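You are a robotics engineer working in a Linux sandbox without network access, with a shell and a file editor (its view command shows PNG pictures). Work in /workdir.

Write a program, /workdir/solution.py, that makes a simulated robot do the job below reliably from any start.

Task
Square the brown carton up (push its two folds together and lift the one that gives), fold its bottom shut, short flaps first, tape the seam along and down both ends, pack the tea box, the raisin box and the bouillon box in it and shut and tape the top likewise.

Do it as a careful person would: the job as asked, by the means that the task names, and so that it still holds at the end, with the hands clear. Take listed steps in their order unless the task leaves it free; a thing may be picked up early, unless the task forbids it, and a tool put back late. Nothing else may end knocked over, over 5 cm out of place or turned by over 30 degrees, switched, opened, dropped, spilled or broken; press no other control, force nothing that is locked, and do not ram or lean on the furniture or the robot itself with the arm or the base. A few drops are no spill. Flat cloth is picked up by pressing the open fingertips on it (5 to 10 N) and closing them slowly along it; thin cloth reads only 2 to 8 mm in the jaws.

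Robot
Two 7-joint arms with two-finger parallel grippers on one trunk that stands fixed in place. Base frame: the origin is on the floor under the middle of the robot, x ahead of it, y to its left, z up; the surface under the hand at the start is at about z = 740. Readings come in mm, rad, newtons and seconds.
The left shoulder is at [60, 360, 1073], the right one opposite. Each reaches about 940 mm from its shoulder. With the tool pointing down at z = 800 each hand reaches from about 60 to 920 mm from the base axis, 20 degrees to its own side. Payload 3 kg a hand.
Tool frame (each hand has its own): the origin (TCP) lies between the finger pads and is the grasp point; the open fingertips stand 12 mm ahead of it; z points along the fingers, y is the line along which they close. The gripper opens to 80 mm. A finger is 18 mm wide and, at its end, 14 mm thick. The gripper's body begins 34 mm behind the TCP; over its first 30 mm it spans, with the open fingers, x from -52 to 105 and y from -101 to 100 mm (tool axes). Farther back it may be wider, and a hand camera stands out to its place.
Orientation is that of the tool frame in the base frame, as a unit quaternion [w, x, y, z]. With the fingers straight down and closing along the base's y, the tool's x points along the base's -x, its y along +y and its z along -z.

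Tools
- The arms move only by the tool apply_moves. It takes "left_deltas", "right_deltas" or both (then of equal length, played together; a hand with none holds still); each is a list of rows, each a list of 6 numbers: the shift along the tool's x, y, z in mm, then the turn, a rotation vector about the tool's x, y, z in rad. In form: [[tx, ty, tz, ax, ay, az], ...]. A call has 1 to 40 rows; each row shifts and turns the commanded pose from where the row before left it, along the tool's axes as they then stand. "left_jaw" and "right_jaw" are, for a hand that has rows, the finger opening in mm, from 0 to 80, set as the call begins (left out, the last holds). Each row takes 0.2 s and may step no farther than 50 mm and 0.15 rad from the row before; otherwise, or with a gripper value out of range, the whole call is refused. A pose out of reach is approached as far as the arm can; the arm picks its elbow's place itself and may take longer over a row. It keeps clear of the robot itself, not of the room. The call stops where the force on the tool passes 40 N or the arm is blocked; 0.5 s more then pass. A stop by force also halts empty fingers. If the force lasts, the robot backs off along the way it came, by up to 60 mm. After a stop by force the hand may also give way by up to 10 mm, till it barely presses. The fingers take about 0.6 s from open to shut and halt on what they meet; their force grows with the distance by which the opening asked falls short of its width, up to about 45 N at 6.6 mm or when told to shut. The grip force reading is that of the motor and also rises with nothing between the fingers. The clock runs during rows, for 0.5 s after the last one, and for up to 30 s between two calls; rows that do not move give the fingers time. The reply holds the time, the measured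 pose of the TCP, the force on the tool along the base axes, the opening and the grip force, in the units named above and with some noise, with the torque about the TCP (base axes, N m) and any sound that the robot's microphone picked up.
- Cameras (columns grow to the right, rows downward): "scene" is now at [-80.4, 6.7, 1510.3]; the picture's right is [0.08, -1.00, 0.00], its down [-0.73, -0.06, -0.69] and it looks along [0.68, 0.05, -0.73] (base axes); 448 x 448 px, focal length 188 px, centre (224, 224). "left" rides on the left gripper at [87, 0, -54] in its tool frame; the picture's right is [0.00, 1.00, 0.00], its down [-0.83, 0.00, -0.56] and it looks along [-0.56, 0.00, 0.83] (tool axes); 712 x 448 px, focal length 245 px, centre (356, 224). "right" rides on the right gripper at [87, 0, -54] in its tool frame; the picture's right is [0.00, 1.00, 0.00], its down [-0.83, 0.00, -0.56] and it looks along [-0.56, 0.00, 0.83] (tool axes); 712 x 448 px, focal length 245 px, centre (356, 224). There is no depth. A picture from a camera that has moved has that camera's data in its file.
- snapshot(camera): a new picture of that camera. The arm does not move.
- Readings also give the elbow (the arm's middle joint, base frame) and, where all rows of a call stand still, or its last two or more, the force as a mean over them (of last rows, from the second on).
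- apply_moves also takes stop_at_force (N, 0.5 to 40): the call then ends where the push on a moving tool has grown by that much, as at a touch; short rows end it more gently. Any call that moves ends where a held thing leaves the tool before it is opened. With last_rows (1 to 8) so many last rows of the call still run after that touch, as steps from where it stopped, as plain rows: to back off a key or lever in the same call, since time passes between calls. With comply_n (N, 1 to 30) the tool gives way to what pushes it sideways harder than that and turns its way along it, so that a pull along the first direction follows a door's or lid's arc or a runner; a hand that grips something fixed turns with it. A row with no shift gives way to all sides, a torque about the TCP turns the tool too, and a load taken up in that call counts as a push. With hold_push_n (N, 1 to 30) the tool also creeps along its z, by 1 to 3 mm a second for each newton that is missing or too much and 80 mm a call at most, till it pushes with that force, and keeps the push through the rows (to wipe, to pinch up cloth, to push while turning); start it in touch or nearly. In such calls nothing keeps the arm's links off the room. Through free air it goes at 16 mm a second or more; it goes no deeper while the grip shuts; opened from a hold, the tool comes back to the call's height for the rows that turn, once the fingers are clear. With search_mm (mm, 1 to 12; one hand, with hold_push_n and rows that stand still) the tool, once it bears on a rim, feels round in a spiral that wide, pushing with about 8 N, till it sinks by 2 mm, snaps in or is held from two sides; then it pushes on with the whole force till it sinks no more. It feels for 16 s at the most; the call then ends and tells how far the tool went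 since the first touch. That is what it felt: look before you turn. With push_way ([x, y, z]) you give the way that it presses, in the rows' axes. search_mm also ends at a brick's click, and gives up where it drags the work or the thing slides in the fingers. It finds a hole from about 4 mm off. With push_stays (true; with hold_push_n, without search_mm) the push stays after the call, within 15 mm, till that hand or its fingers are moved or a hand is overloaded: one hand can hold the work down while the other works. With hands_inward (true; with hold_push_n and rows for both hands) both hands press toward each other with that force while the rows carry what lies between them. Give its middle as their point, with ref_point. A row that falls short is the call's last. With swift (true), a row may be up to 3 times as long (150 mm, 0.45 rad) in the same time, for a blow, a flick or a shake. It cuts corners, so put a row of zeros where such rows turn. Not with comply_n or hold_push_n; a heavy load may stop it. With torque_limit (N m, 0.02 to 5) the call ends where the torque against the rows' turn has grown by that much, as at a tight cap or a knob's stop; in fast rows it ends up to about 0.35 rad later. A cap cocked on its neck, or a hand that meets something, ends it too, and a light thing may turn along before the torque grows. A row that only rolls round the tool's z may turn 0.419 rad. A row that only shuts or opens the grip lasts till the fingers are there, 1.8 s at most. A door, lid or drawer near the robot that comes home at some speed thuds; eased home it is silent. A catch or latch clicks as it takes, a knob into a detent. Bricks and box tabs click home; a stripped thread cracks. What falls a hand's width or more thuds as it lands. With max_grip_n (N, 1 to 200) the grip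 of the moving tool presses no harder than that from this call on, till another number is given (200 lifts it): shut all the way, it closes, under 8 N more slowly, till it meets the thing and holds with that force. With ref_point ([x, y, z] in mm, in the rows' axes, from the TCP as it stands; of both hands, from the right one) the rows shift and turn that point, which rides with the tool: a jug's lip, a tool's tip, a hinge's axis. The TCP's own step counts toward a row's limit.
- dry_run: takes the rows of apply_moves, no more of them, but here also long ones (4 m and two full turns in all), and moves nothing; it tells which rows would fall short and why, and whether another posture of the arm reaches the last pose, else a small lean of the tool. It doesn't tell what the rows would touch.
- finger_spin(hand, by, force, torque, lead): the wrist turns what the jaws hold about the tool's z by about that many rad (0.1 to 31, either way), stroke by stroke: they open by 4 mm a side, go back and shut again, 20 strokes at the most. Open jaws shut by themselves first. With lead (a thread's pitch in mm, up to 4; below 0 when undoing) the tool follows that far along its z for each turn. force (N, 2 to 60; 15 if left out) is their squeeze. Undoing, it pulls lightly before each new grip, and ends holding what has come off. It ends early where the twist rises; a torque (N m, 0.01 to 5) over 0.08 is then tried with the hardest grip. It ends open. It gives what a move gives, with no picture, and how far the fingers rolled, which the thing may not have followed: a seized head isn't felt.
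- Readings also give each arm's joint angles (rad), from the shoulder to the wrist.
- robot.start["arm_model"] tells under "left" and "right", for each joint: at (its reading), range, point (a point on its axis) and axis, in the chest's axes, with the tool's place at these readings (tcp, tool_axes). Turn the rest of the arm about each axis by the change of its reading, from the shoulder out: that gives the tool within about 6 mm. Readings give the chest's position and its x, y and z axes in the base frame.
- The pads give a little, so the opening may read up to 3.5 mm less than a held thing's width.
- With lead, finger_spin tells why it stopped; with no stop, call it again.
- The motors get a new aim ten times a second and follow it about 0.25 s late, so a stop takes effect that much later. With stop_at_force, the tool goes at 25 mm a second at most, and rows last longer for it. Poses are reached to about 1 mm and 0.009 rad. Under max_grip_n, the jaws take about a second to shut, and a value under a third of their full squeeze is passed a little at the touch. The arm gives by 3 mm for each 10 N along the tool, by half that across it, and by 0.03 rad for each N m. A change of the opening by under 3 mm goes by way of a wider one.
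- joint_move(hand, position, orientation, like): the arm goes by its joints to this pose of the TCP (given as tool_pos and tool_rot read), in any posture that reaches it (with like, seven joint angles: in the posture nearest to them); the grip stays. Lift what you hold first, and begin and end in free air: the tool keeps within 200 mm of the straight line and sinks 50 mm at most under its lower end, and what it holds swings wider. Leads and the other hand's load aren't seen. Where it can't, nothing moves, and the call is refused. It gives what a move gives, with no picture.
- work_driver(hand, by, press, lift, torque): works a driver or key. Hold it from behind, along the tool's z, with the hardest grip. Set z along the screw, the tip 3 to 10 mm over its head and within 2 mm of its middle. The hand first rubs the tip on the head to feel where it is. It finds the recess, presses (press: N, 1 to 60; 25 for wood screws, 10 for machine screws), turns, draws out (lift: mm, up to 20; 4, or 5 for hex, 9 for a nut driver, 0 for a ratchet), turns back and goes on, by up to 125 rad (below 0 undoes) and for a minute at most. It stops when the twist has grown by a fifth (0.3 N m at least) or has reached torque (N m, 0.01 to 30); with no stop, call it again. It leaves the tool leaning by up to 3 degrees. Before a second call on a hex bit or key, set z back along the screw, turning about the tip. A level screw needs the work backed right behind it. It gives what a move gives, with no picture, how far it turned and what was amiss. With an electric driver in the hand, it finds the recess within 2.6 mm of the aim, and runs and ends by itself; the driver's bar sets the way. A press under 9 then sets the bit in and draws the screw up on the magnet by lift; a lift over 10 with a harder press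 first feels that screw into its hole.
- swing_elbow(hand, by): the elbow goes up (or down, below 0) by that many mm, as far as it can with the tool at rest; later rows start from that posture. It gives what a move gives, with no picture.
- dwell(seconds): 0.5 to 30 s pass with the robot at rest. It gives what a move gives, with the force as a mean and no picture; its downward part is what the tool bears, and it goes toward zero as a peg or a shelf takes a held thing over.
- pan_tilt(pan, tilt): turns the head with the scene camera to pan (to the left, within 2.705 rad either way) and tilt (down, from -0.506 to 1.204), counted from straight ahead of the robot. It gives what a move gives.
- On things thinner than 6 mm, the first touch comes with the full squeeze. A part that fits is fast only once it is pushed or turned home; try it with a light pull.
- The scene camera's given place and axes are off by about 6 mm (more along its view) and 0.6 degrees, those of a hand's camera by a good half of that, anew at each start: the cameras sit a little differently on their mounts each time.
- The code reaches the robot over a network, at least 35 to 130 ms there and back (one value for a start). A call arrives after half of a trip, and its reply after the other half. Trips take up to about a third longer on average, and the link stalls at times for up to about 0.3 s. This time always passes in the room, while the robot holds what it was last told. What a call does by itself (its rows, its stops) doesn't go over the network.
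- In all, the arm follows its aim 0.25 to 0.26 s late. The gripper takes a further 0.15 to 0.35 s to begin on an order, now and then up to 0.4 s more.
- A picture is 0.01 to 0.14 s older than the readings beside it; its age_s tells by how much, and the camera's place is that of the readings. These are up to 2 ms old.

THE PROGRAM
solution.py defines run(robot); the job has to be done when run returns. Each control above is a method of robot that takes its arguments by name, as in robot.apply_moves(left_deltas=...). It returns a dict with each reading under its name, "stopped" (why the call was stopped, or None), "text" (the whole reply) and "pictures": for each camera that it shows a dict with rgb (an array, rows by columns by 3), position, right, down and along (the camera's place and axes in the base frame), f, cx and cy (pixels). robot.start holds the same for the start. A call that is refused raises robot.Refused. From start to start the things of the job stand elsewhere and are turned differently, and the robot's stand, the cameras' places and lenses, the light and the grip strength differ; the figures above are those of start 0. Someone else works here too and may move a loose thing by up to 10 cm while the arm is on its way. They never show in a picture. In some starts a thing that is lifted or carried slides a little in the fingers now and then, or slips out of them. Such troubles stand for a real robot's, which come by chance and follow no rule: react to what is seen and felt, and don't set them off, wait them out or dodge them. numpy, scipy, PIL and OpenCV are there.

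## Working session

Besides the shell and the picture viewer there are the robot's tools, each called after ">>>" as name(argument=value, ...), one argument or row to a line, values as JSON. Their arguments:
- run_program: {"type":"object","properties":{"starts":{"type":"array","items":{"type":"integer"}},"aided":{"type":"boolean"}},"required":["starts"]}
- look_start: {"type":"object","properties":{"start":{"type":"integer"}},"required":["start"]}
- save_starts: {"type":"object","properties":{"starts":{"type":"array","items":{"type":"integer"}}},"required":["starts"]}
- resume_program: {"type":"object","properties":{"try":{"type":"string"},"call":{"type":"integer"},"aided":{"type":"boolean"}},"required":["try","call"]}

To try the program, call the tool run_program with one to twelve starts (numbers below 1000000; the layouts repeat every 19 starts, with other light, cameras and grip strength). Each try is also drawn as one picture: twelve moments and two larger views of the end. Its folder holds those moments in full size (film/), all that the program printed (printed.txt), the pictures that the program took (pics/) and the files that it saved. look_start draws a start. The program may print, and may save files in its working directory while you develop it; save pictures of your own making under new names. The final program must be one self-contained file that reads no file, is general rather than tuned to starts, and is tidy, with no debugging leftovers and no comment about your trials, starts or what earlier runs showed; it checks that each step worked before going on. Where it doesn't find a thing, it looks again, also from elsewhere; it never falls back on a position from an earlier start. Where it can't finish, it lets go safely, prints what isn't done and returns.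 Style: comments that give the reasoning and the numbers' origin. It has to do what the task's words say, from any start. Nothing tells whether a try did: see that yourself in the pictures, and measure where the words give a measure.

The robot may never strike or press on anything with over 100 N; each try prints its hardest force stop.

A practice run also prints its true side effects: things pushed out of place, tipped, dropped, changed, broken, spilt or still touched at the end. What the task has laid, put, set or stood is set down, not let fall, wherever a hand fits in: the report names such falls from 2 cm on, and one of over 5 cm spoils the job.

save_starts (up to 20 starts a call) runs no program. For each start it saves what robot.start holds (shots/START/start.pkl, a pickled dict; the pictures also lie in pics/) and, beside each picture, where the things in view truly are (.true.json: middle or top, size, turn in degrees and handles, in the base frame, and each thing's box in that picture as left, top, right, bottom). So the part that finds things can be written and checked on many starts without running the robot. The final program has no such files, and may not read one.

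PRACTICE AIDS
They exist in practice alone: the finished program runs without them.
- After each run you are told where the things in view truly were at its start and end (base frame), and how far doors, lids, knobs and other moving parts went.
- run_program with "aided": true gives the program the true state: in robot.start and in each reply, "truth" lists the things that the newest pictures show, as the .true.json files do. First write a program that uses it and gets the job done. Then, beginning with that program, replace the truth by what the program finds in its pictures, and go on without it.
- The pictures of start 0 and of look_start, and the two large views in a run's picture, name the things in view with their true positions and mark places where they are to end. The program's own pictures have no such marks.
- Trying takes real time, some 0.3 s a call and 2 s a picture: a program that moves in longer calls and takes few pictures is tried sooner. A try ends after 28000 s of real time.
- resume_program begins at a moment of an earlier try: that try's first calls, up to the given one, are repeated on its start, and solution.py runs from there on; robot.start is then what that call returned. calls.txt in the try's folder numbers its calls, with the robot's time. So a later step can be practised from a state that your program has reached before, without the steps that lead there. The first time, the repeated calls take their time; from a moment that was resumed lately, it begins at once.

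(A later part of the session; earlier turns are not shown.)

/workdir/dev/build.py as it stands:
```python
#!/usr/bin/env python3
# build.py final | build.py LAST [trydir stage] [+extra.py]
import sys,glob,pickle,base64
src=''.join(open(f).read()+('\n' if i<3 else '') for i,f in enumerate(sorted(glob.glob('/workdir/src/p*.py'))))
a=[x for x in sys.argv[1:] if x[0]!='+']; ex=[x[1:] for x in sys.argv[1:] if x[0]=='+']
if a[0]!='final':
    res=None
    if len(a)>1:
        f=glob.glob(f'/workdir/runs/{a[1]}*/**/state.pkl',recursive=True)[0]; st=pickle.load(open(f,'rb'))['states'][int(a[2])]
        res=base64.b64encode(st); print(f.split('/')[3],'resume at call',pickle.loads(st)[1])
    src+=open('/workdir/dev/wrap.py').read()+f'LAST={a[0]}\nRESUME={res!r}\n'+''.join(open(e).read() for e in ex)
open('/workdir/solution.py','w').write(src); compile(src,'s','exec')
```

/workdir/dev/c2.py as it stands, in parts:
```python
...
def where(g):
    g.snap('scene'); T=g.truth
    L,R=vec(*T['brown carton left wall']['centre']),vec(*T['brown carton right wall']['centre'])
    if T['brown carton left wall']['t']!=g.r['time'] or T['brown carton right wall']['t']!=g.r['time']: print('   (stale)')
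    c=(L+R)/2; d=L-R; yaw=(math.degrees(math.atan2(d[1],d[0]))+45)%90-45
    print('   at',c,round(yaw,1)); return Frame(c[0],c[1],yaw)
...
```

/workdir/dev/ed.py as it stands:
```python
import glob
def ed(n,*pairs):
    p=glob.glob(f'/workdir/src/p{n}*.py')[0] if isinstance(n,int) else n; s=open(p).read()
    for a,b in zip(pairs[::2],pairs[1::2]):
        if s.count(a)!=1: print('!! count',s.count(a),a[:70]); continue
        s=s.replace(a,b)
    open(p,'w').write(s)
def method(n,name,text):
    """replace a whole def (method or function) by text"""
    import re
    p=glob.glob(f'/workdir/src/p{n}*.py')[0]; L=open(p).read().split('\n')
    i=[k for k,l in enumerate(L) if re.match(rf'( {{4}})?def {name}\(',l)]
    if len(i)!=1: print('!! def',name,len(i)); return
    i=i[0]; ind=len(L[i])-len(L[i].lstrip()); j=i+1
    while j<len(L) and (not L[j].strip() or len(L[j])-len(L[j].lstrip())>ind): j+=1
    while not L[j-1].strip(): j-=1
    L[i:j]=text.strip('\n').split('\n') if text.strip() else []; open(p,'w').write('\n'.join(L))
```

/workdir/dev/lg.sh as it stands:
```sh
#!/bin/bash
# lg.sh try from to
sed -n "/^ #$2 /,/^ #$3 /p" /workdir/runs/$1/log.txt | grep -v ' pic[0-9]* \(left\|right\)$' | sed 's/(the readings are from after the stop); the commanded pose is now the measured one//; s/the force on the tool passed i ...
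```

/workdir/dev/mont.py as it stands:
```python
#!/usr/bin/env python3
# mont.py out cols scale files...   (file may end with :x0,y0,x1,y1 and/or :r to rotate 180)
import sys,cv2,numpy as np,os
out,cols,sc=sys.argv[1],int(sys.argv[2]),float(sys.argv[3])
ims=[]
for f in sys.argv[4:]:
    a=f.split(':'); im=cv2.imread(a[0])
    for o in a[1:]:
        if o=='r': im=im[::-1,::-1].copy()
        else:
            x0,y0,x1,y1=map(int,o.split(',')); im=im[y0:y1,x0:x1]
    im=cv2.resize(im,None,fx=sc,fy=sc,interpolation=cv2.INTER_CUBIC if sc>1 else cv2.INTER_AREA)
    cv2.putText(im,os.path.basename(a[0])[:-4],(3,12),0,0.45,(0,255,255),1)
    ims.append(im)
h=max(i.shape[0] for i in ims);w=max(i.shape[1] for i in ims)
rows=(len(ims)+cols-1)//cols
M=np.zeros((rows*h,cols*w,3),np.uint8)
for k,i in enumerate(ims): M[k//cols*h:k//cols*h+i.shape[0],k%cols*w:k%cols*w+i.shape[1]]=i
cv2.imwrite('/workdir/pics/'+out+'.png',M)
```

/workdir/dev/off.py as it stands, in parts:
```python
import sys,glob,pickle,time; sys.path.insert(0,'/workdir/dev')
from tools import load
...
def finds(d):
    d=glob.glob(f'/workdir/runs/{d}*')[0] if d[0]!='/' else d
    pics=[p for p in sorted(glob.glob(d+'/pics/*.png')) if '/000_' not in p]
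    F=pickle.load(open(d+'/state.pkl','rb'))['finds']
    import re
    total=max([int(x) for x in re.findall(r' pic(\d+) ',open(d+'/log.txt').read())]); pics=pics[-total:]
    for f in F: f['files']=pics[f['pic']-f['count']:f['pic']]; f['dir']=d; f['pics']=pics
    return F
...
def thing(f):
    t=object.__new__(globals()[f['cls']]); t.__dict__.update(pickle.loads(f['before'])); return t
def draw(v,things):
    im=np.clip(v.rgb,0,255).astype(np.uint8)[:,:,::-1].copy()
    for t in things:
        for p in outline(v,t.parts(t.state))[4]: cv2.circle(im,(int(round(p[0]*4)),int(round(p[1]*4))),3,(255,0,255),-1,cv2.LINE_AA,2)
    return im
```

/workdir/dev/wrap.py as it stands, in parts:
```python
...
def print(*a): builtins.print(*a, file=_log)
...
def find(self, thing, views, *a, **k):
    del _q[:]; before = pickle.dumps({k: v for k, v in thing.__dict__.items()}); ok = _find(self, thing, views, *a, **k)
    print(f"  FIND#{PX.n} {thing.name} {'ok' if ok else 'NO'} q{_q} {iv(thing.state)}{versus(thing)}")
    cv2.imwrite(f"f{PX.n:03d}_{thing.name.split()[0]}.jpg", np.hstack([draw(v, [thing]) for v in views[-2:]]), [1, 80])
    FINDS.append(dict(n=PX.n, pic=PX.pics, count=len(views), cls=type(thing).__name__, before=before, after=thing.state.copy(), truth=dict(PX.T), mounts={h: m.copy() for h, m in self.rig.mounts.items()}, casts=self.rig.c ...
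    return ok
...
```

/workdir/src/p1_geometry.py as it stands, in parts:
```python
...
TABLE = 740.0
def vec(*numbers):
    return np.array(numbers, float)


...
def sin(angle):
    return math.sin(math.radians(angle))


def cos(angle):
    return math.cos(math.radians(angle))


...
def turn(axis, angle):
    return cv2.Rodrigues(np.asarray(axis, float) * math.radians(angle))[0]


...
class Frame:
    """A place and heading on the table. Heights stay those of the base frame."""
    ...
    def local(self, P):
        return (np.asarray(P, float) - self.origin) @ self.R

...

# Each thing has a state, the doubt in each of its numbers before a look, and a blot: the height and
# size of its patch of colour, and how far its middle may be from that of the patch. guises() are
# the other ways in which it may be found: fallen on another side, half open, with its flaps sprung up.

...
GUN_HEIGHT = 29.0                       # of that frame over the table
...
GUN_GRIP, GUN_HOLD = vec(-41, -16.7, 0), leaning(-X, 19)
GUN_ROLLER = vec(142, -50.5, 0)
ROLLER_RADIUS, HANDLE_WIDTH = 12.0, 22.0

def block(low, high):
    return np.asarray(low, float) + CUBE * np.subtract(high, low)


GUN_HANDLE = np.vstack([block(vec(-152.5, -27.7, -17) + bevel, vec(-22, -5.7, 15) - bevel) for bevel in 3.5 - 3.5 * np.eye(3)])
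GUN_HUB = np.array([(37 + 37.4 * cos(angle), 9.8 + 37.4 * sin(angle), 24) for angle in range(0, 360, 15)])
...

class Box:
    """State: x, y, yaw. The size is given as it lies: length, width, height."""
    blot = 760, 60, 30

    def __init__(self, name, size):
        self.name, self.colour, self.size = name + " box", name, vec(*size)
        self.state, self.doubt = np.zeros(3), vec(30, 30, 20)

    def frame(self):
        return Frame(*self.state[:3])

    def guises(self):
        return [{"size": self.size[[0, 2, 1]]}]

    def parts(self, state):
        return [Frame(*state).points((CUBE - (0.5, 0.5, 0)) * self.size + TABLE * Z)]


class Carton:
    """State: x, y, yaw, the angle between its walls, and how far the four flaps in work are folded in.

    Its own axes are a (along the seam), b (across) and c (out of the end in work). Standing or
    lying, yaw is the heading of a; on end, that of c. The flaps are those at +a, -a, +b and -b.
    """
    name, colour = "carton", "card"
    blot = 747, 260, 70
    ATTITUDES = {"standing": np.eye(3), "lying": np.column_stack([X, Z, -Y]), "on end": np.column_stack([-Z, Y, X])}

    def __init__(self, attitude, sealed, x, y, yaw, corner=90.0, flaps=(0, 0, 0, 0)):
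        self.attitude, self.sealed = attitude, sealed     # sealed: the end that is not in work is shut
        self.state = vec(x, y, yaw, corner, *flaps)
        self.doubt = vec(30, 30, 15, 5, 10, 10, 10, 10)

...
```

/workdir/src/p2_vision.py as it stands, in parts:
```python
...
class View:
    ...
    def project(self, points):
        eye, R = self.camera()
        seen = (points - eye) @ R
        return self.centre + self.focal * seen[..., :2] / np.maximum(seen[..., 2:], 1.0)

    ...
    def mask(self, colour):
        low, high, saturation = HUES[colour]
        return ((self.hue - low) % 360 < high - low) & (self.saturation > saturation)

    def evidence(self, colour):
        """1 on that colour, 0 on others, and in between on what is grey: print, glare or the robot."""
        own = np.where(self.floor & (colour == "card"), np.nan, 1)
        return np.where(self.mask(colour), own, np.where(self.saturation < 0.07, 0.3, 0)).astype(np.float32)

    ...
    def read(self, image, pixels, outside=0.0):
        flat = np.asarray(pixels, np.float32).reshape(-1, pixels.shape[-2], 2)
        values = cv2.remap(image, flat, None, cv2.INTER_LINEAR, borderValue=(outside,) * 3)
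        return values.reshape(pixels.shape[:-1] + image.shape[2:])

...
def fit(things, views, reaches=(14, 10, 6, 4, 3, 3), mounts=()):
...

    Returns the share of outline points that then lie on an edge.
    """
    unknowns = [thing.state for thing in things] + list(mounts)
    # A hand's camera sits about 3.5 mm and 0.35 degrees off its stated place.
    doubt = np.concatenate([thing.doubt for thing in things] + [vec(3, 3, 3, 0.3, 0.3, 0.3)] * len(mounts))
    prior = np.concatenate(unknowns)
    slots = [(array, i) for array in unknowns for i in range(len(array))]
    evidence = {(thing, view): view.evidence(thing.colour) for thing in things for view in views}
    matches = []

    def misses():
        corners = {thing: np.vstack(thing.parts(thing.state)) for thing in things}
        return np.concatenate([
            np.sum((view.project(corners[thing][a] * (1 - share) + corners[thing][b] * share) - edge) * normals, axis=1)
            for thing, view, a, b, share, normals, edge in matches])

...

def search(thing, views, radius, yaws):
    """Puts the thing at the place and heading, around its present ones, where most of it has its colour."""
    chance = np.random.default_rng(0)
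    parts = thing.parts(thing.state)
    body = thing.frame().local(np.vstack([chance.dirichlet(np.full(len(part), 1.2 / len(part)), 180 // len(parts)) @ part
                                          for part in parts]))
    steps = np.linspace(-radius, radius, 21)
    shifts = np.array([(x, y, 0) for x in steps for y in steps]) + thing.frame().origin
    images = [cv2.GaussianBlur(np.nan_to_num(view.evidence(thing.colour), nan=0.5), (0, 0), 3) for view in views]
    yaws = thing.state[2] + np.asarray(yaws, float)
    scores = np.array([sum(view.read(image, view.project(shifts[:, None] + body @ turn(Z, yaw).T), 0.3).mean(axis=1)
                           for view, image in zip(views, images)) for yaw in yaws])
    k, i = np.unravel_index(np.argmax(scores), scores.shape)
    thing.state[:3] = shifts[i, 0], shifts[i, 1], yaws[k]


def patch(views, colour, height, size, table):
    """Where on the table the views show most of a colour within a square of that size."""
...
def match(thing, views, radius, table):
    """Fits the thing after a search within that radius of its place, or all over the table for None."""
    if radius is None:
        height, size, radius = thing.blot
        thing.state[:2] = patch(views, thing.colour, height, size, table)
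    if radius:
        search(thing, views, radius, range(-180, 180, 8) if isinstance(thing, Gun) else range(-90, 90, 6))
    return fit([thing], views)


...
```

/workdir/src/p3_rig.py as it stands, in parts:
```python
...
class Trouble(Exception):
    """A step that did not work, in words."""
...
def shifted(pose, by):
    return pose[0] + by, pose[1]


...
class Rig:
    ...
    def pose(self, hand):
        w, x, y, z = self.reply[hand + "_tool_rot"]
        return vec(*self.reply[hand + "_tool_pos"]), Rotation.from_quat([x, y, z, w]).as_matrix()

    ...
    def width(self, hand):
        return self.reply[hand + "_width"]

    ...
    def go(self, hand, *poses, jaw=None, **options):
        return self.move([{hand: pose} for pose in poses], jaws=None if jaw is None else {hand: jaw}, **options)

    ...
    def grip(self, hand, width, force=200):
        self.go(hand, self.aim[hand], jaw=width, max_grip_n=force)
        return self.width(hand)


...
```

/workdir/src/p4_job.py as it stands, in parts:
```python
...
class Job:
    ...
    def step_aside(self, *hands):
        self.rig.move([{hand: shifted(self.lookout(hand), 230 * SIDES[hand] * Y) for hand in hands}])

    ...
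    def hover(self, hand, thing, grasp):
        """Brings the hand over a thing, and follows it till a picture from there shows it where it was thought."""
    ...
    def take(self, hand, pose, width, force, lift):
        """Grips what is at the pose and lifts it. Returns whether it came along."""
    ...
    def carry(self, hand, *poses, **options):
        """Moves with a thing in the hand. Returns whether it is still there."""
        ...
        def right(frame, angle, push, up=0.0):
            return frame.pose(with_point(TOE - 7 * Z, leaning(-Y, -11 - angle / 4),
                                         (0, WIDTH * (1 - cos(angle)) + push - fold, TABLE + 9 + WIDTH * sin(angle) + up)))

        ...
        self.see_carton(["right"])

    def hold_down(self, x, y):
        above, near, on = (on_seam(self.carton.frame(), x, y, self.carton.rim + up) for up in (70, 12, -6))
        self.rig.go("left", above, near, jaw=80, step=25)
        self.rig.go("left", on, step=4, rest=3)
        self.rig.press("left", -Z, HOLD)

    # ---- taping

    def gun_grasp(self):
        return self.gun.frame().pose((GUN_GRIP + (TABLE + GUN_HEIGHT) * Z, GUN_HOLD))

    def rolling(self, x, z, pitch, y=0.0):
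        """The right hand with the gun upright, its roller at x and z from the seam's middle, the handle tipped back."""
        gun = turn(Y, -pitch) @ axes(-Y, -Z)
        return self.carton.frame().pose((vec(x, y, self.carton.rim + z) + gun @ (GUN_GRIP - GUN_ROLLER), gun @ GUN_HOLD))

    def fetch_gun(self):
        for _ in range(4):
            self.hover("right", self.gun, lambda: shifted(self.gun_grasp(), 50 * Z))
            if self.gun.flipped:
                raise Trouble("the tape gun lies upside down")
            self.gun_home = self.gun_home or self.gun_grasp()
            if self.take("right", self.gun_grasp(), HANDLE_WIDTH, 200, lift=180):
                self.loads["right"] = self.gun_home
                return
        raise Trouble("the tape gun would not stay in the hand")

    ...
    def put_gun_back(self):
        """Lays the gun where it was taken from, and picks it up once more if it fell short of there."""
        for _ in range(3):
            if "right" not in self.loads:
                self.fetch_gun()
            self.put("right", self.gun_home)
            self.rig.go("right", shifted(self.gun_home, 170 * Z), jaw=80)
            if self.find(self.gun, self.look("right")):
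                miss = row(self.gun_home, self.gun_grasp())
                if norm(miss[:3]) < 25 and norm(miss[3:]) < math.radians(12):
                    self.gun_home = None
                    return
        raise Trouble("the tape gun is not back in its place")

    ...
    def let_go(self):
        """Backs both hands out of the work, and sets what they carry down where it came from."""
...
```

```bash
cd /workdir; cp -r src /tmp/src_052; cat > /tmp/e.py <<'E'
import sys; sys.path.insert(0,'/workdir/dev')
from ed import *
s=open('/workdir/src/p1_geometry.py').read()
a=s.index('GUN_HANDLE = np.vstack'); b=s.index('class Box:')
s=s[:a]+'''def drum(x, y, radius, *heights):
    return np.array([(x + radius * cos(angle), y + radius * sin(angle), z) for z in heights for angle in range(0, 360, 15)])


GUN_HANDLE = np.vstack([block(vec(-152.5, -27.7, -17) + bevel, vec(-22, -5.7, 15) - bevel) for bevel in 3.5 - 3.5 * np.eye(3)])
GUN_HUB, GUN_REEL = drum(37, 9.8, 37.4, 24), drum(37, 9.8, 51, -25, 23)
GUN_NOSE = np.vstack([drum(*GUN_ROLLER[:2], ROLLER_RADIUS, -25, 23), drum(50, -40, 1, -25, 23)])     # the tape's run to the roller


class Gun:
    """State: x, y, yaw, and how far its nose is tipped up. After a fall it may also be rolled about its handle."""
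    name = "tape gun"
    blot = 785, 120, 110
    # For each roll: the tip of the nose at rest, and the turn past which it falls a quarter nearer to lying right.
    RESTS = {0: (0, 0), -90: (24, 50), 90: (7, -50), 180: (0, 80)}

    def __init__(self, roll=0, place=(0, 0, 0)):
        self.roll = roll
        # The tape has the carton's colour, so it is matched only where the red hub is hidden.
        self.colours, self.shapes = (["red", "card", "card"], [GUN_HANDLE, GUN_REEL, GUN_NOSE]) if roll else (
            ["red"], [GUN_HANDLE, GUN_HUB])
        self.width = 32.0 if roll % 180 else 22.0       # of the handle, from above
        self.state, self.doubt = vec(*place, self.RESTS[roll][0]), vec(30, 30, 15, 10 if roll else 0.01)

    def frame(self):
        return Frame(*self.state[:3])

    def guises(self):
        return [vars(Gun(roll, self.state[:3])) for roll in self.RESTS if roll != self.roll]

    def points(self, P, state):
        R = turn(Y, -state[3]) @ turn(X, self.roll)
        height = max(GUN_HEIGHT, -min(np.vstack([GUN_REEL, GUN_NOSE]) @ R[2]))
        return Frame(*state[:3]).points(P @ R.T + (TABLE + height) * Z)

    def parts(self, state):
        return [self.points(shape, state) for shape in self.shapes]

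    def grasp(self):
        return self.points(GUN_GRIP, self.state), self.frame().R @ turn(Y, -self.state[3]) @ GUN_HOLD


'''+s[b:]
open('/workdir/src/p1_geometry.py','w').write(s)
ed(1,'ROLLER_RADIUS, HANDLE_WIDTH = 12.0, 22.0','ROLLER_RADIUS = 12.0',
 'self.name, self.colour, self.size = name + " box", name, vec(*size)','self.name, self.colours, self.size = name + " box", [name], vec(*size)',
 'name, colour = "carton", "card"','name, colours = "carton", ["card"]',
 '''# Each thing has a state, the doubt in each of its numbers before a look, and a blot: the height and
# size of its patch of colour, and how far its middle may be from that of the patch. guises() are
# the other ways in which it may be found: fallen on another side, half open, with its flaps sprung up.''',
 '''# Each thing has a state, the doubt in each of its numbers before a look, the colours of its parts, and a blot:
# the height and size of the first colour's patch, and how far its middle may be from that of the patch.
# guises() are the other ways in which it may be found: fallen on another side, half open, with flaps sprung up.''')
method(2,'evidence','''
    def evidence(self, *colours):
        """1 on these colours, 0 on others, and in between on what is grey: print, glare or the robot."""
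        image = np.where(self.saturation < 0.07, 0.3, 0)
        for colour in colours:
            image = np.where(self.mask(colour), np.where(self.floor & (colour == "card"), np.nan, 1), image)
        return image.astype(np.float32)
''')
method(2,'search','''
def search(thing, views, radius, yaws):
    """Puts the thing at the place and heading, around its present ones, where most of it has its colours."""
    chance = np.random.default_rng(0)
    parts = thing.parts(thing.state)
    body = thing.frame().local([chance.dirichlet(np.full(len(part), 1.2 / len(part)), 180 // len(parts)) @ part for part in parts])
    paints = np.resize(thing.colours, len(parts))
    layers = [(view, np.vstack(body[paints == colour]), cv2.GaussianBlur(np.nan_to_num(view.evidence(colour), nan=0.5), (0, 0), 3))
              for view in views for colour in np.unique(paints)]
    steps = np.linspace(-radius, radius, 21)
    shifts = np.array([(x, y, 0) for x in steps for y in steps]) + thing.frame().origin
    yaws = thing.state[2] + np.asarray(yaws, float)
    scores = np.array([sum(view.read(image, view.project(shifts[:, None] + points @ turn(Z, yaw).T), 0.3).mean(axis=1)
                           for view, points, image in layers) for yaw in yaws])
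    k, i = np.unravel_index(np.argmax(scores), scores.shape)
    thing.state[:3] = shifts[i, 0], shifts[i, 1], yaws[k]
''')
ed(2,'view.evidence(thing.colour) for thing','view.evidence(*thing.colours) for thing','patch(views, thing.colour,','patch(views, thing.colours[0],')
E
python3 /tmp/e.py; grep -n "colour\b" src/p4_job.py; cat > /tmp/t.py <<'E'
exec(open('/workdir/dev/off.py').read())
F=[f for f in finds('052_start50') if f['n']==97][0]
V=views(F); tb=object.__new__(Table); tb.__dict__.update(F['table'])
g=Gun(-90,(583,-470,-2)); g.state[3]=34
cv2.imwrite('/workdir/pics/a.png',np.hstack([draw(v,[g])[0:330,230:560] for v in V]))
for vs in (V[:1],V[1:2],V[2:],V[:2],V):
  o=[]
  for roll in Gun.RESTS:
    g=Gun(roll,(752,-503,11)); q=match(g,vs,None,tb); o.append(f'{roll}: {q:.2f} {g.state.round()}')
  print(*o)
E
python3 /tmp/t.py; python3 dev/mont.py m 1 1.6 pics/a.png
```

```text
658:        """Whether the box's colour shows on the carton's floor, over at least a third of its smaller face."""
663:        area = 4 * view.read(view.mask(box.colour).astype(np.float32), view.project(floor)).sum()
668:        box = next(box for box in self.boxes if box.colour == name)
0: 0.27 [ 433. -467.  166.    0.] -90: 0.73 [ 578. -469.   -1.   30.] 90: 0.64 [ 578. -470.   -2.    7.] 180: 0.18 [ 576. -485.  -11.    1.]
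0: 0.19 [ 493. -435.  -57.   -0.] -90: 0.72 [ 578. -468.   -3.   31.] 90: 0.64 [ 578. -470.   -2.    3.] 180: 0.19 [ 584. -483.   -6.   13.]
0: 0.17 [ 472. -464.  -50.    0.] -90: 0.41 [ 486. -529. -107.   36.] 90: 0.26 [ 557. -416.   46.    8.] 180: 0.34 [ 581. -458.   32.   -0.]
0: 0.15 [ 490. -441.  -50.   -0.] -90: 0.74 [ 578. -468.   -3.   31.] 90: 0.64 [ 578. -470.   -2.    5.] 180: 0.18 [ 582. -483.   -7.   16.]
0: 0.17 [ 486. -460.  -43.   -0.] -90: 0.67 [ 582. -468.   -2.   33.] 90: 0.49 [ 579. -470.   -2.    8.] 180: 0.13 [ 582. -483.   -6.   15.]
```

View /workdir/pics/m.png

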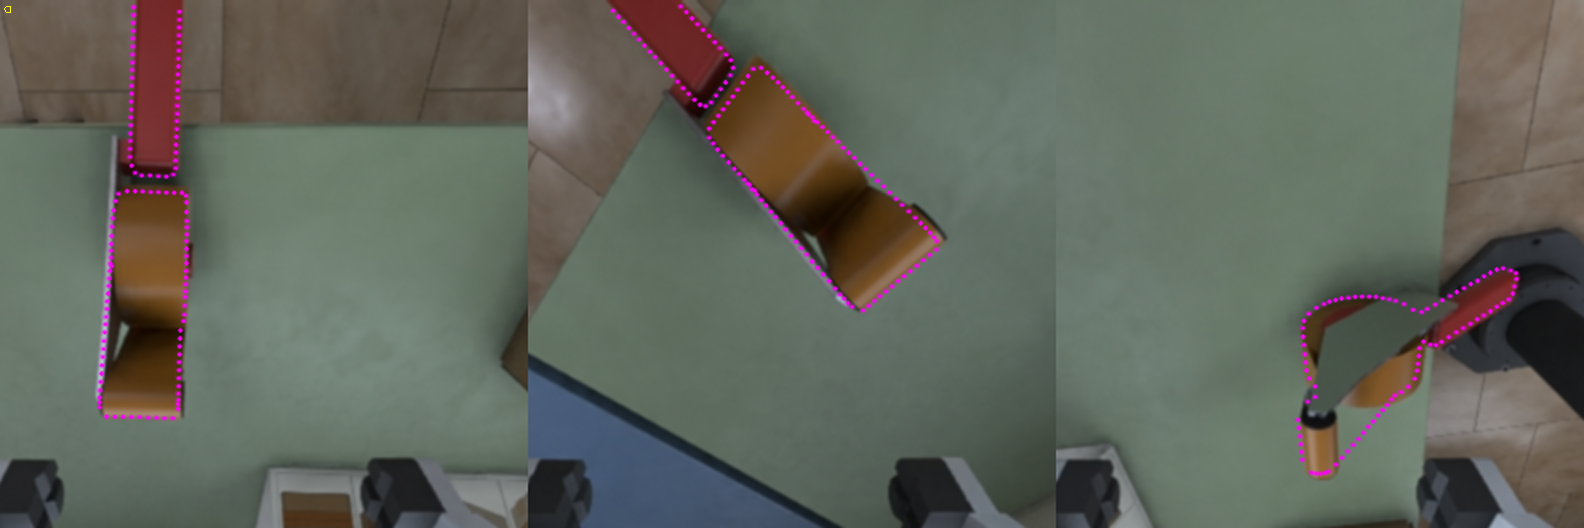

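```bash
cd /workdir; cat > /tmp/t2.py <<'E'
exec(open('/workdir/dev/off.py').read())
F=[f for f in finds('052_start50') if f['n']==84][0]
v,=views(F)
fr=Frame(*F['after'][:3])
xs,ys=np.meshgrid(np.arange(-60,170,0.33),np.arange(80,-80,-0.33))
P=fr.points(np.dstack([xs,ys,np.full(xs.shape,TABLE+29+23)]))
im=np.clip(v.read(v.rgb,v.project(P))*1.5,0,255).astype(np.uint8)[:,:,::-1].copy()
for x in range(-50,170,25):
  for y in range(-75,80,25):
    c=(int((x+60)/0.33),int((80-y)/0.33)); cv2.circle(im,c,2,(255,255,0),-1)
    if y==75: cv2.putText(im,str(x),c,0,0.4,(255,255,0))
    if x==-50: cv2.putText(im,str(y),c,0,0.4,(255,255,0))
for p in GUN_REEL: cv2.circle(im,(int((p[0]+60)/0.33),int((80-p[1])/0.33)),2,(255,0,255),-1)
cv2.imwrite('/workdir/pics/m.png',im)
E
python3 /tmp/t2.py
```

```text
(no output)
```

View /workdir/pics/m.png

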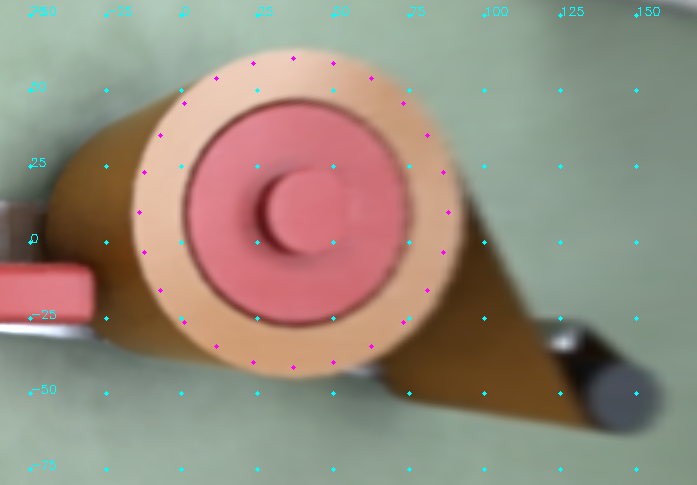

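```bash
cd /workdir; cat > /tmp/e.py <<'E'
import sys; sys.path.insert(0,'/workdir/dev')
from ed import *
ed(1,'drum(37, 9.8, 51, -25, 23)','drum(37, 9.8, 53.5, -25, 23)','drum(50, -40, 1, -25, 23)])     # the','drum(85, 35, 0.5, -25, 23)])     # the')
method(4,'gun_grasp','')
method(4,'fetch_gun','''
    def roll_over(self, twist):
        """Turns a fallen gun about its handle, on free table beside the carton, and lets it settle."""
        # The gripper's body, 101 to each side and 34 behind the TCP, has to stay off the table.
        height = TABLE + 14 + 101 * abs(sin(twist)) - 34 * cos(twist)
        place = vec(self.table.front + 130, self.spot.origin[1] - 430, height)
        self.put("right", (place, turn(X, twist) @ GUN_HOLD), room=50)
        self.gun = Gun((self.gun.roll + 90 * np.sign(twist) + 90) % 360 - 90, (place[0] - GUN_GRIP[0], place[1], 0))

    def fetch_gun(self):
        for _ in range(7):
            self.hover("right", self.gun, lambda: shifted(self.gun.grasp(), 50 * Z))
            grasp = self.gun.grasp()
            if not self.gun.roll:
                self.gun_home = self.gun_home or grasp
            if self.take("right", grasp, self.gun.width, 200, lift=80 if self.gun.roll else 180):
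                if not self.gun.roll:
                    self.loads["right"] = self.gun_home
                    return
                self.roll_over(Gun.RESTS[self.gun.roll][1])
        raise Trouble("the tape gun would not stay in the hand")
''')
method(4,'put','''
    def put(self, hand, pose, room=16):
        """Sets what the hand carries down by feel, since it may have slid in the fingers."""
        height = np.clip(self.rig.aim[hand][0][2] - pose[0][2], 40, 200)
        if (self.carry(hand, shifted(pose, height * Z), shifted(pose, 40 * Z))
                and self.carry(hand, shifted(pose, -6 * Z), stop_at_force=6)):
            self.rig.grip(hand, min(80, self.rig.width(hand) + room))
            del self.loads[hand]
            backed = shifted(self.rig.aim[hand], -50 * pose[1][:, 2])
            self.rig.go(hand, backed, shifted(backed, 60 * Z))
''')
ed(4,'self.gun_grasp())','self.gun.grasp())','view.mask(box.colour)','view.mask(*box.colours)','box.colour == name','name in box.colours',
'''    # ---- taping


''','''    # ---- taping

''')
E
python3 /tmp/e.py; python3 /tmp/t.py; sed -n '/# ---- taping/,/def roll_tape/p' src/p4_job.py | head -12
cat > dev/x_roll.py <<'E'
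def EXTRA(job):
    job.step_aside("left")
    def fell(*twists):
        for tw in twists:
            job.hover("right", job.gun, lambda: shifted(job.gun.grasp(), 50 * Z))
            job.gun_home = job.gun_home or job.gun.grasp()
            print("== FELL", tw, "from", job.gun.roll)
            job.take("right", job.gun.grasp(), job.gun.width, 200, lift=80)
            job.roll_over(tw)
        job.rig.go("right", shifted(job.gun_home, 170 * Z), jaw=80)
        job.gun = Gun(0, (*job.gun_home[0][:2], 0))
        print("== RECOVER")
        job.put_gun_back()
    for tw in SEQ[int(job.table.left) % len(SEQ)]:
        try: fell(*tw)
        except Trouble as e: print("== TROUBLE", e); job.let_go()
SEQ = [[(-80,), (-80, -50), (80,)]]
E
sed -i 's/{iv(thing.state)}{versus(thing)}")/{iv(thing.state)}{getattr(thing, "roll", "") or ""}{versus(thing)}")/; s/{getattr(thing, "roll", "") or ""}/{getattr(thing, '"'roll', ''"') or '"''"'}/' dev/wrap.py; grep -n "FIND#" dev/wrap.py; python3 dev/build.py 0 +dev/x_roll.py
```

```text
0: 0.27 [ 433. -467.  166.    0.] -90: 0.81 [ 581. -468.   -2.   35.] 90: 0.67 [ 579. -469.   -2.    6.] 180: 0.24 [ 577. -482.   -5.   -1.]
0: 0.19 [ 493. -435.  -57.   -0.] -90: 0.74 [ 581. -468.   -2.   34.] 90: 0.62 [ 581. -470.   -3.    4.] 180: 0.19 [ 577. -482.   -3.   -7.]
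0: 0.17 [ 472. -464.  -50.    0.] -90: 0.38 [ 476. -542. -106.   35.] 90: 0.31 [ 430. -526. -137.   11.] 180: 0.34 [ 410. -531. -143.    3.]
0: 0.15 [ 490. -441.  -50.   -0.] -90: 0.77 [ 581. -468.   -2.   34.] 90: 0.63 [ 580. -470.   -2.    6.] 180: 0.20 [ 578. -481.   -4.   -1.]
0: 0.17 [ 486. -460.  -43.   -0.] -90: 0.78 [ 581. -468.   -2.   34.] 90: 0.48 [ 582. -470.   -2.    9.] 180: 0.16 [ 578. -482.   -4.    2.]
    # ---- taping

    def rolling(self, x, z, pitch, y=0.0):
        """The right hand with the gun upright, its roller at x and z from the seam's middle, the handle tipped back."""
        gun = turn(Y, -pitch) @ axes(-Y, -Z)
        return self.carton.frame().pose((vec(x, y, self.carton.rim + z) + gun @ (GUN_GRIP - GUN_ROLLER), gun @ GUN_HOLD))

    def roll_over(self, twist):
        """Turns a fallen gun about its handle, on free table beside the carton, and lets it settle."""
        # The gripper's body, 101 to each side and 34 behind the TCP, has to stay off the table.
        height = TABLE + 14 + 101 * abs(sin(twist)) - 34 * cos(twist)
        place = vec(self.table.front + 130, self.spot.origin[1] - 430, height)
66:    print(f"  FIND#{PX.n} {thing.name} {'ok' if ok else 'NO'} q{_q} {iv(thing.state)}{getattr(thing, 'roll', '') or ''}{versus(thing)}")
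```

>>> run_program(
  starts=[50,45],
  aided=true,
)

```text
start 50: the program ran to its end; ended at 174 s after 122 calls; force stops 1, the hardest at 44 N; side effects: none; picture: runs/053_start50/film.png
truly, at the start (base frame, mm): brown carton middle [711.0, -83.0, 742.0], turned -82.0 degrees; tea box middle [690.0, 248.0, 760.0], turned -150.0 degrees; brown carton inside top [667.0, -89.0, 818.0], turned -82.0 degrees; raisin box middle [867.0, 195.0, 755.0], turned 22.0 degrees; bouillon box middle [687.0, 390.0, 756.0], turned -153.0 degrees; brown carton back bottom flap middle [642.0, -243.0, 751.0], turned to 0.0 degrees (shut 90.0, open 0.0); brown carton back wall middle [730.0, -232.0, 751.0], turned to 178.0 degrees (shut 90.0, open 0.0); brown carton front bottom flap middle [623.0, -95.0, 742.0], turned to 0.0 degrees (shut 90.0, open 0.0); brown carton left bottom flap middle [623.0, -64.0, 748.0], turned to 0.0 degrees (shut 90.0, open 0.0); brown carton back top flap middle [818.0, -220.0, 751.0], turned to 0.0 degrees (shut 90.0, open 0.0); brown carton left wall middle [707.0, -53.0, 748.0], turned to 2.0 degrees (shut 90.0, open 0.0); red tape gun middle [753.0, -503.0, 769.0], turned 10.0 degrees; brown carton front top flap middle [799.0, -71.0, 742.0], turned to 0.0 degrees (shut 90.0, open 0.0); brown carton left top flap middle [791.0, -42.0, 748.0], turned to 0.0 degrees (shut 90.0, open 0.0)
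truly, at the end (base frame, mm): brown carton middle [711.0, -83.0, 742.0], turned -82.0 degrees; tea box middle [690.0, 248.0, 760.0], turned -150.0 degrees; brown carton inside top [667.0, -89.0, 818.0], turned -82.0 degrees; raisin box middle [867.0, 195.0, 755.0], turned 22.0 degrees; bouillon box middle [687.0, 390.0, 756.0], turned -153.0 degrees; red tape gun middle [664.0, -475.0, 789.0], turned 6.0 degrees; brown carton right bottom flap middle [650.0, -273.0, 744.0], turned to -0.0 degrees (shut 90.0, open 0.0); brown carton back bottom flap middle [642.0, -243.0, 751.0], turned to 0.0 degrees (shut 90.0, open 0.0); brown carton right wall middle [734.0, -262.0, 744.0], turned to 2.0 degrees (shut 90.0, open 0.0); brown carton back wall middle [730.0, -232.0, 751.0], turned to 178.0 degrees (shut 90.0, open 0.0)
truly, parts that move: brown carton back bottom flap turns from 90 (shut) to 0 (open) degrees: 0 at the start, 0 to 0 on the way, 0 at the end; brown carton back wall turns from 90 (shut) to 0 (open) degrees: 178 at the start, 178 to 178 on the way, 178 at the end; brown carton front bottom flap turns from 90 (shut) to 0 (open) degrees: 0 at the start, 0 to 0 on the way, 0 at the end; brown carton left bottom flap turns from 90 (shut) to 0 (open) degrees: 0 at the start, 0 to 0 on the way, 0 at the end; brown carton back top flap turns from 90 (shut) to 0 (open) degrees: 0 at the start, 0 to 0 on the way, 0 at the end; brown carton left wall turns from 90 (shut) to 0 (open) degrees: 2 at the start, 2 to 2 on the way, 2 at the end; brown carton front top flap turns from 90 (shut) to 0 (open) degrees: 0 at the start, 0 to 0 on the way, 0 at the end; brown carton left top flap turns from 90 (shut) to 0 (open) degrees: 0 at the start, 0 to 0 on the way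, 0 at the end
ok

start 45: the program ran to its end; ended at 180 s after 101 calls; force stops 0; side effects: none; picture: runs/053_start45/film.png
truly, at the start (base frame, mm): tea box middle [632.0, 131.0, 760.0], turned 120.0 degrees; brown carton inside top [794.0, -224.0, 818.0], turned -159.0 degrees; raisin box middle [727.0, -18.0, 755.0], turned 151.0 degrees; bouillon box middle [773.0, 171.0, 756.0], turned 154.0 degrees; brown carton back bottom flap middle [638.0, -237.0, 751.0], turned to 0.0 degrees (shut 90.0, open 0.0); brown carton right bottom flap middle [612.0, -252.0, 744.0], turned to -0.0 degrees (shut 90.0, open 0.0); brown carton back wall middle [670.0, -320.0, 751.0], turned to 178.0 degrees (shut 90.0, open 0.0); brown carton back top flap middle [703.0, -403.0, 751.0], turned to 0.0 degrees (shut 90.0, open 0.0); brown carton front bottom flap middle [778.0, -183.0, 742.0], turned to 0.0 degrees (shut 90.0, open 0.0); brown carton left bottom flap middle [807.0, -175.0, 748.0], turned to 0.0 degrees (shut 90.0, open 0.0); brown carton left wall middle [838.0, -254.0, 748.0], turned to 2.0 degrees (shut 90.0, open 0.0); brown carton front top flap middle [842.0, -348.0, 742.0], turned to 0.0 degrees (shut 90.0, open 0.0); brown carton left top flap middle [869.0, -334.0, 748.0], turned to 0.0 degrees (shut 90.0, open 0.0)
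truly, at the end (base frame, mm): tea box middle [632.0, 131.0, 760.0], turned 120.0 degrees; brown carton inside top [799.0, -209.0, 818.0], turned -163.0 degrees; raisin box middle [727.0, -18.0, 755.0], turned 151.0 degrees; bouillon box middle [773.0, 171.0, 756.0], turned 154.0 degrees; red tape gun middle [791.0, -617.0, 769.0], turned 30.0 degrees; brown carton back top flap middle [694.0, -380.0, 751.0], turned to 0.5 degrees (shut 90.0, open 0.0); brown carton right top flap middle [664.0, -385.0, 744.0], turned to -0.1 degrees (shut 90.0, open 0.0); brown carton front top flap middle [837.0, -337.0, 742.0], turned to 0.1 degrees (shut 90.0, open 0.0); brown carton left top flap middle [865.0, -324.0, 748.0], turned to -0.0 degrees (shut 90.0, open 0.0); brown carton back wall middle [668.0, -295.0, 751.0], turned to 178.0 degrees (shut 90.0, open 0.0)
truly, parts that move: brown carton back bottom flap turns from 90 (shut) to 0 (open) degrees: 0 at the start, 0 to 0 on the way, 0 at the end; brown carton right bottom flap turns from 90 (shut) to 0 (open) degrees: -0 at the start, -0 to 0.2 on the way, 0.2 at the end; brown carton back wall turns from 90 (shut) to 0 (open) degrees: 178 at the start, 178 to 178 on the way, 178 at the end; brown carton back top flap turns from 90 (shut) to 0 (open) degrees: 0 at the start, 0 to 0.6 on the way, 0.5 at the end; brown carton front bottom flap turns from 90 (shut) to 0 (open) degrees: 0 at the start, 0 to 0.1 on the way, 0.1 at the end; brown carton left bottom flap turns from 90 (shut) to 0 (open) degrees: 0 at the start, 0 to 0 on the way, 0 at the end; brown carton left wall turns from 90 (shut) to 0 (open) degrees: 2 at the start, 2 to 2 on the way, 2 at the end; brown carton front top flap turns from 90 (shut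) to 0 (open) degrees: 0 at the start, 0 to 0.1 on the way, 0.1 at the end
ok
```

```bash
cd /workdir; for s in 50 45; do echo; dev/lg.sh 053_start$s 12 400 190 | grep -v "take R[^|]*$\|seek R[^|]*$" | sed 's/ carton([^ ]*//; s/ [A-Z][a-zA-Z]=[-0-9]*//g; s/tape gun //'; done
```

```text
  FIND#12 ok q[1.0] (752,-503,11,0) err(-0.6 -0.2 0.7)
== FELL -80 from 0
 #14 21s take R(715,-529,768)F(1,0,2)w39 | gun(753,-503,769)y10t1 
 #15 22s take R(714,-529,768)F(-1,1,3)w22 | gun(752,-504,769)y11t1 
 #16 24s take R(713,-528,850)F(0,0,-3)w22 | gun(751,-503,851)y11t1 
 #17 27s put R(656,-460,887)F(1,0,-4)w22 | gun(698,-455,870)y2t80 
 #18 29s put R(655,-460,840)F(0,0,-4)w22 | gun(696,-455,823)y2t80 
 #19 31s put R(655,-460,841)w72 | gun(685,-454,801)y15t90 
 #20 32s put R(640,-414,910)w72 | gun(697,-408,827)y15t90 
 #21 35s fell R(716,-527,940)w80 | gun(754,-488,769)y61 
== RECOVER
 #22 36s hover R(674,-543,928)w80
  FIND#23 ok q[0.0, 0.0, 0.0, 0.0, 0.96, 0.34, 0.28, 0.34] (754,-488,61,0) err(-0.1 -0.1 -0.1)
 #24 39s hover R(748,-532,929)w80
  FIND#25 ok q[1.0] (754,-488,61,0) err(0.0 0.4 -0.4)
 #28 45s take R(748,-530,770)F(1,1,2)w22 | gun(753,-487,769)y61 
 #29 46s take R(748,-530,948)F(0,0,-5)w22 | gun(753,-487,948)y61 
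 #30 50s put R(716,-527,810)w0 STOP stopped in row 12 (right hand): the held thing left the tool; the commanded pose is now the measured one | gun(734,-526,769)y4 
 #31 51s put R(716,-527,810)w0
Something slipped out of the right hand.
 #32 52s put_gun_back R(715,-528,937)w80
  FIND#33 ok q[0.0, 0.04, 0.1, 0.13, 1.0, 0.08, 0.08, 0.12] (733,-526,5,0) err(-1.0 -0.2 0.8)
 #34 54s hover R(693,-546,928)w80
  FIND#35 ok q[1.0] (733,-527,5,0) err(-1.1 -0.6 0.7)
 #37 58s take R(694,-546,769)F(-2,1,3)w38 | gun(734,-527,769)y4t1 
 #38 59s take R(694,-547,768)F(1,0,3)w22 | gun(733,-526,769)y4t1 
 #39 61s take R(693,-548,948)F(1,0,-5)w22 | gun(732,-527,949)y5t1 
 #40 63s put R(716,-527,811)F(1,1,-3)w22 | gun(753,-503,813)y11t1 
 #41 66s put R(716,-528,768)F(0,0,-3)w22 TOUCH | gun(752,-504,770)y11t1 
 #42 67s put R(716,-528,769)F(1,0,2)w38 | gun(753,-502,769)y11 
 #43 68s put R(700,-531,874)w38
 #44 70s put_gun_back R(715,-525,939)w80
  FIND#45 ok q[1.0] (753,-502,11,0) err(-0.4 -0.2 0.1)
 #46 70s hover R(716,-526,930)w80
  FIND#47 ok q[1.0] (752,-502,11,0) err(-0.7 -0.3 -0.0)
== FELL -80 from 0
 #50 76s take R(715,-528,768)F(0,0,4)w22 | gun(753,-503,769)y11t1 
 #51 77s take R(714,-526,847)F(0,0,-5)w22 | gun(752,-501,848)y11t1 
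 #52 80s put R(657,-461,886)F(-1,0,-5)w22 | gun(700,-457,870)y1t80 
 #53 83s put R(658,-462,840)F(0,1,-5)w22 | gun(700,-457,823)y1t80 
 #54 84s put R(658,-461,840)w72 | gun(686,-457,801)y17t90 
 #55 85s put R(642,-414,909)w72 | gun(653,-458,788)y11t90 
 #56 88s hover R(656,-460,946)w79
  FIND#57 ok q[0.77] (650,-456,11,22)-90 err(-3.3 1.7 -0.4)
 #58 90s hover R(606,-465,948)w79
  FIND#59 ok q[0.79] (646,-457,11,23)-90 err(-6.9 0.7 -0.2)
== FELL -50 from -90
 #61 93s take R(603,-466,817)w48 TOUCH | gun(652,-458,788)y11t90 
 #64 98s put R(660,-459,876)F(0,1,5)w44 STOP stopped in row 10 (right hand):  at 44 N  | gun(656,-458,788)y10t90 
 #65 100s put R(660,-460,873)w39 | gun(656,-460,788)y9t90 
== TROUBLE stopped in row 10 (right hand):  at 44 N 
 #66 103s let_go L(574,351,1096)w0 R(644,-423,1049)w39
 #67 106s hover R(602,-466,946)w80
  FIND#68 ok q[0.8] (650,-459,9,22)-90 err(-6.3 0.9 0.4)
== FELL 80 from -90
 #73 115s put R(658,-459,886)w48
 #74 118s fell R(715,-525,939)w80 | gun(663,-475,788)y6t90 
== RECOVER
 #75 119s hover R(672,-544,928)w80
  FIND#76 NO q[0.0, 0.0, 0.0, 0.0, 0.08, 0.12, 0.16, 0.12, 0.13, 0.53, 0.3, 0.16, 0.26, 0.52, 0.3, 0.17] (715,-527,0,0) err(52.3 -51.5 -6.0)
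  FIND#79 ok q[0.0, 0.0, 0.0, 0.2, 0.3, 0.88, 0.66, 0.18] (660,-473,6,21)-90 err(-2.5 1.6 -0.3)
 #80 127s hover R(617,-477,950)w80
  FIND#81 ok q[0.79] (657,-474,6,23)-90 err(-6.2 0.5 -0.2)
 #83 130s take R(612,-479,817)w48 TOUCH | gun(663,-475,789)y6t90 
 #86 133s hover R(614,-478,947)w80
  FIND#87 ok q[0.76] (657,-474,6,23)-90 err(-5.9 0.7 -0.1)
 #89 137s take R(611,-479,816)w48 TOUCH | gun(663,-475,788)y6t90 
 #91 139s take R(616,-477,898)w48 | gun(663,-475,789)y6t90 
 #92 140s hover R(613,-480,949)w80
  FIND#93 ok q[0.81] (656,-475,6,23)-90 err(-7.5 0.4 0.1)
 #96 144s take R(613,-480,818)w48 | gun(664,-475,789)y6t90 
 #98 146s hover R(611,-479,946)w80
  FIND#99 ok q[0.78] (657,-474,6,23)-90 err(-7.1 0.7 0.1)
 #101 149s take R(612,-480,817)w48 TOUCH | gun(664,-475,788)y6t90 
 #102 150s take R(612,-480,818)w48 | gun(664,-475,789)y6t90 
 #104 152s hover R(613,-480,948)w80
  FIND#105 ok q[0.79] (656,-475,6,23)-90 err(-7.6 0.3 0.1)
 #107 156s take R(614,-480,819)w48 TOUCH | gun(663,-475,788)y6t90 
 #108 156s take R(614,-479,819)F(-2,0,1)w48 | gun(664,-475,788)y6t90 
 #109 158s take R(614,-478,896)w48 | gun(664,-475,789)y6t90 
 #110 159s hover R(612,-480,945)w80
  FIND#111 ok q[0.77] (657,-474,6,22)-90 err(-7.3 0.9 -0.1)
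 #113 162s take R(611,-480,816)F(-1,0,2)w48 TOUCH | gun(664,-475,788)y6t90 
 #115 164s take R(614,-478,898)w48 | gun(664,-475,789)y6t90 
 #116 166s hover R(613,-478,949)w80
  FIND#117 ok q[0.8] (658,-474,6,22)-90 err(-6.4 1.4 -0.0)
 #119 169s take R(614,-478,818)w48 TOUCH | gun(664,-475,788)y6t90 
 #121 171s take R(615,-479,899)w48 | gun(664,-475,789)y6t90 
== TROUBLE the would not stay in the hand
 #122 174s let_go L(568,362,1145)w0 R(578,-482,1048)w48
== END ok 174s
ERR [[1.45, 2.66, 4.21], [0.28, 0.47, 0.57]]

  FIND#12 ok q[1.0] (790,-617,30,0) err(0.2 -0.8 0.8)
== FELL -80 from 0
 #15 38s take R(762,-651,771)w22 | gun(790,-616,769)y30 
 #16 39s take R(763,-651,847)F(0,-1,-4)w22 | gun(791,-616,845)y30 
 #17 42s put R(657,-461,886)F(0,-1,-5)w22 | gun(698,-460,868)y0t80 
 #18 45s put R(658,-460,840)F(0,0,-3)w22 TOUCH | gun(700,-459,823)y0t80 
 #19 47s put R(659,-460,841)w72 | gun(686,-517,769)y-14 
 #20 48s put R(643,-413,910)w72
 #21 52s fell R(764,-649,940)w80
== RECOVER
 #22 54s hover R(722,-670,929)w80
  FIND#23 ok q[0.0, 0.0, 0.0, 0.0, 0.06, 0.1, 0.06, 0.2, 0.8, 0.11, 0.11, 0.1] (690,-533,12,0) err(4.3 -16.1 25.7)
 #24 57s hover R(654,-560,929)w80
  FIND#25 ok q[0.36, 0.11, 0.46, 0.15, 0.92, 0.12, 0.46, 0.0] (686,-517,-13,0) err(0.3 0.2 0.5)
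 #26 59s hover R(643,-524,929)w80
  FIND#27 ok q[1.0] (686,-517,-13,0) err(0.2 0.4 0.7)
 #30 64s take R(642,-523,770)F(0,0,2)w22 | gun(686,-516,769)y-14 
 #31 66s take R(642,-523,950)F(0,0,-3)w22 | gun(687,-515,949)y-13 
 #32 69s put R(762,-650,809)F(0,0,-3)w22 | gun(789,-614,808)y30t1 
 #33 72s put R(762,-652,770)F(-1,1,-3)w22 TOUCH | gun(790,-616,769)y30 
 #34 73s put R(763,-652,770)w38
 #35 74s put R(747,-661,878)w38
 #36 76s put_gun_back R(763,-653,940)w80
  FIND#37 ok q[0.0, 0.17, 0.0, 0.0, 0.08, 0.07, 0.0, 0.12, 1.0, 0.22, 0.08, 0.09] (791,-616,30,0) err(0.6 -0.1 0.2)
 #38 78s hover R(764,-652,930)w80
  FIND#39 ok q[1.0] (791,-616,30,0) err(0.6 -0.3 0.2)
== FELL -80 from 0
 #42 83s take R(764,-650,769)w22 | gun(789,-615,769)y30 
 #43 85s take R(763,-650,848)F(0,0,-4)w22 | gun(788,-616,847)y30 
 #44 88s put R(658,-461,886)F(0,0,-5)w22 | gun(696,-458,869)y1t80 
 #45 90s put R(657,-461,843)F(0,0,-4)w22 | gun(696,-459,826)y1t80 
 #46 91s put R(657,-461,843)w72 | gun(689,-508,769)y-9 
 #47 92s put R(642,-413,911)w72
 #48 96s hover R(654,-460,944)w80
  FIND#49 ok q[0.0, 0.0, 0.0, 0.1, 0.0, 0.95, 0.04, 0.07] (689,-500,-21,0) err(-0.0 7.7 -12.0)
 #50 99s hover R(645,-501,928)w80
  FIND#51 ok q[1.0] (688,-508,-9,0) err(-1.0 -0.2 -0.4)
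 #52 101s hover R(644,-519,930)w80
  FIND#53 ok q[1.0] (689,-508,-9,0) err(-0.3 -0.0 0.1)
== FELL -50 from 0
 #56 106s take R(645,-517,770)F(-1,1,5)w22 | gun(689,-507,769)y-9 
 #57 107s take R(646,-518,848)F(1,0,-4)w22 | gun(689,-508,848)y-9 
 #58 109s put R(659,-460,851)F(0,0,-4)w22 | gun(700,-449,837)y1t50 
 #59 112s put R(658,-461,816)F(1,0,-3)w22 TOUCH | gun(700,-450,802)y0t50 
 #60 113s put R(658,-460,815)w72 | gun(704,-504,769)y-11 
 #61 114s put R(642,-421,905)w72
 #62 117s fell R(763,-653,939)w80
== RECOVER
 #63 118s hover R(722,-668,929)w80
  FIND#64 ok q[0.0, 0.0, 0.0, 0.0, 0.07, 0.04, 0.06, 0.0, 0.53, 0.11, 0.28, 0.36, 0.96, 0.11, 0.04, 0.23] (703,-503,-11,0) err(-0.9 0.9 0.5)
 #65 122s hover R(661,-512,930)w80
  FIND#66 ok q[1.0] (704,-503,-10,0) err(0.1 0.8 0.9)
 #69 127s take R(660,-513,770)F(-1,1,2)w22 | gun(703,-503,769)y-10 
 #70 129s take R(660,-512,950)F(0,0,-3)w22 | gun(703,-503,949)y-10t1 
 #71 132s put R(764,-651,809)F(-1,0,-5)w22 | gun(790,-615,808)y30t1 
 #72 135s put R(764,-651,770)F(-1,0,-2)w22 TOUCH | gun(790,-616,769)y30 
 #73 136s put R(763,-651,770)w38
 #74 137s put R(748,-658,878)w38
 #75 139s put_gun_back R(766,-652,938)w80
  FIND#76 ok q[0.0, 0.21, 0.0, 0.0, 0.07, 0.1, 0.05, 0.06, 1.0, 0.31, 0.11, 0.05] (791,-616,31,0) err(1.2 -0.1 0.6)
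 #77 142s hover R(765,-652,930)w80
  FIND#78 ok q[1.0] (791,-616,31,0) err(1.1 -0.4 0.6)
== FELL 80 from 0
 #81 148s take R(764,-652,770)w22 | gun(791,-616,769)y30 
 #82 149s take R(763,-652,849)F(0,1,-5)w22 | gun(789,-616,849)y30 
 #83 152s put R(658,-460,888)F(1,0,-3)w22 | gun(699,-457,905)y-1t80 
 #84 154s put R(657,-460,841)F(0,0,-4)w22 | gun(699,-457,858)y-1t80 
 #85 156s put R(658,-460,841)F(-1,0,-3)w72 | gun(704,-464,827)y-4t83 
 #86 157s put R(641,-505,910)w72 | gun(700,-514,875)y-6t90 
 #87 160s fell R(764,-651,939)w80 | gun(742,-516,769)y-10 
== RECOVER
 #88 161s hover R(723,-669,928)w80
  FIND#89 ok q[0.0, 0.0, 0.0, 0.0, 0.16, 0.08, 0.05, 0.18, 0.94, 0.15, 0.37, 0.24] (741,-516,-10,0) err(-1.1 0.2 0.2)
 #90 164s hover R(697,-525,928)w80
  FIND#91 ok q[1.0] (742,-516,-10,0) err(0.1 0.0 0.4)
 #94 169s take R(699,-525,770)w22 | gun(742,-515,769)y-10 
 #95 171s take R(699,-525,949)F(-1,1,-4)w22 | gun(742,-515,948)y-10 
 #96 174s put R(765,-652,810)F(0,0,-4)w22 | gun(791,-617,809)y30t1 
 #97 177s put R(765,-652,770)F(0,0,-3)w22 TOUCH | gun(791,-617,769)y30t1 
 #98 178s put R(765,-652,770)F(1,0,2)w38 | gun(791,-617,769)y30 
 #99 179s put R(751,-661,876)w38
 #100 180s put_gun_back R(763,-652,939)w80
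  FIND#101 ok q[0.0, 0.05, 0.08, 0.0, 0.37, 0.06, 0.14, 0.19, 1.0, 0.29, 0.1, 0.04] (792,-617,31,0) err(0.6 -0.2 0.9)
== END ok 180s
ERR [[1.48, 2.35, 3.45], [0.26, 0.47, 0.55]]
```

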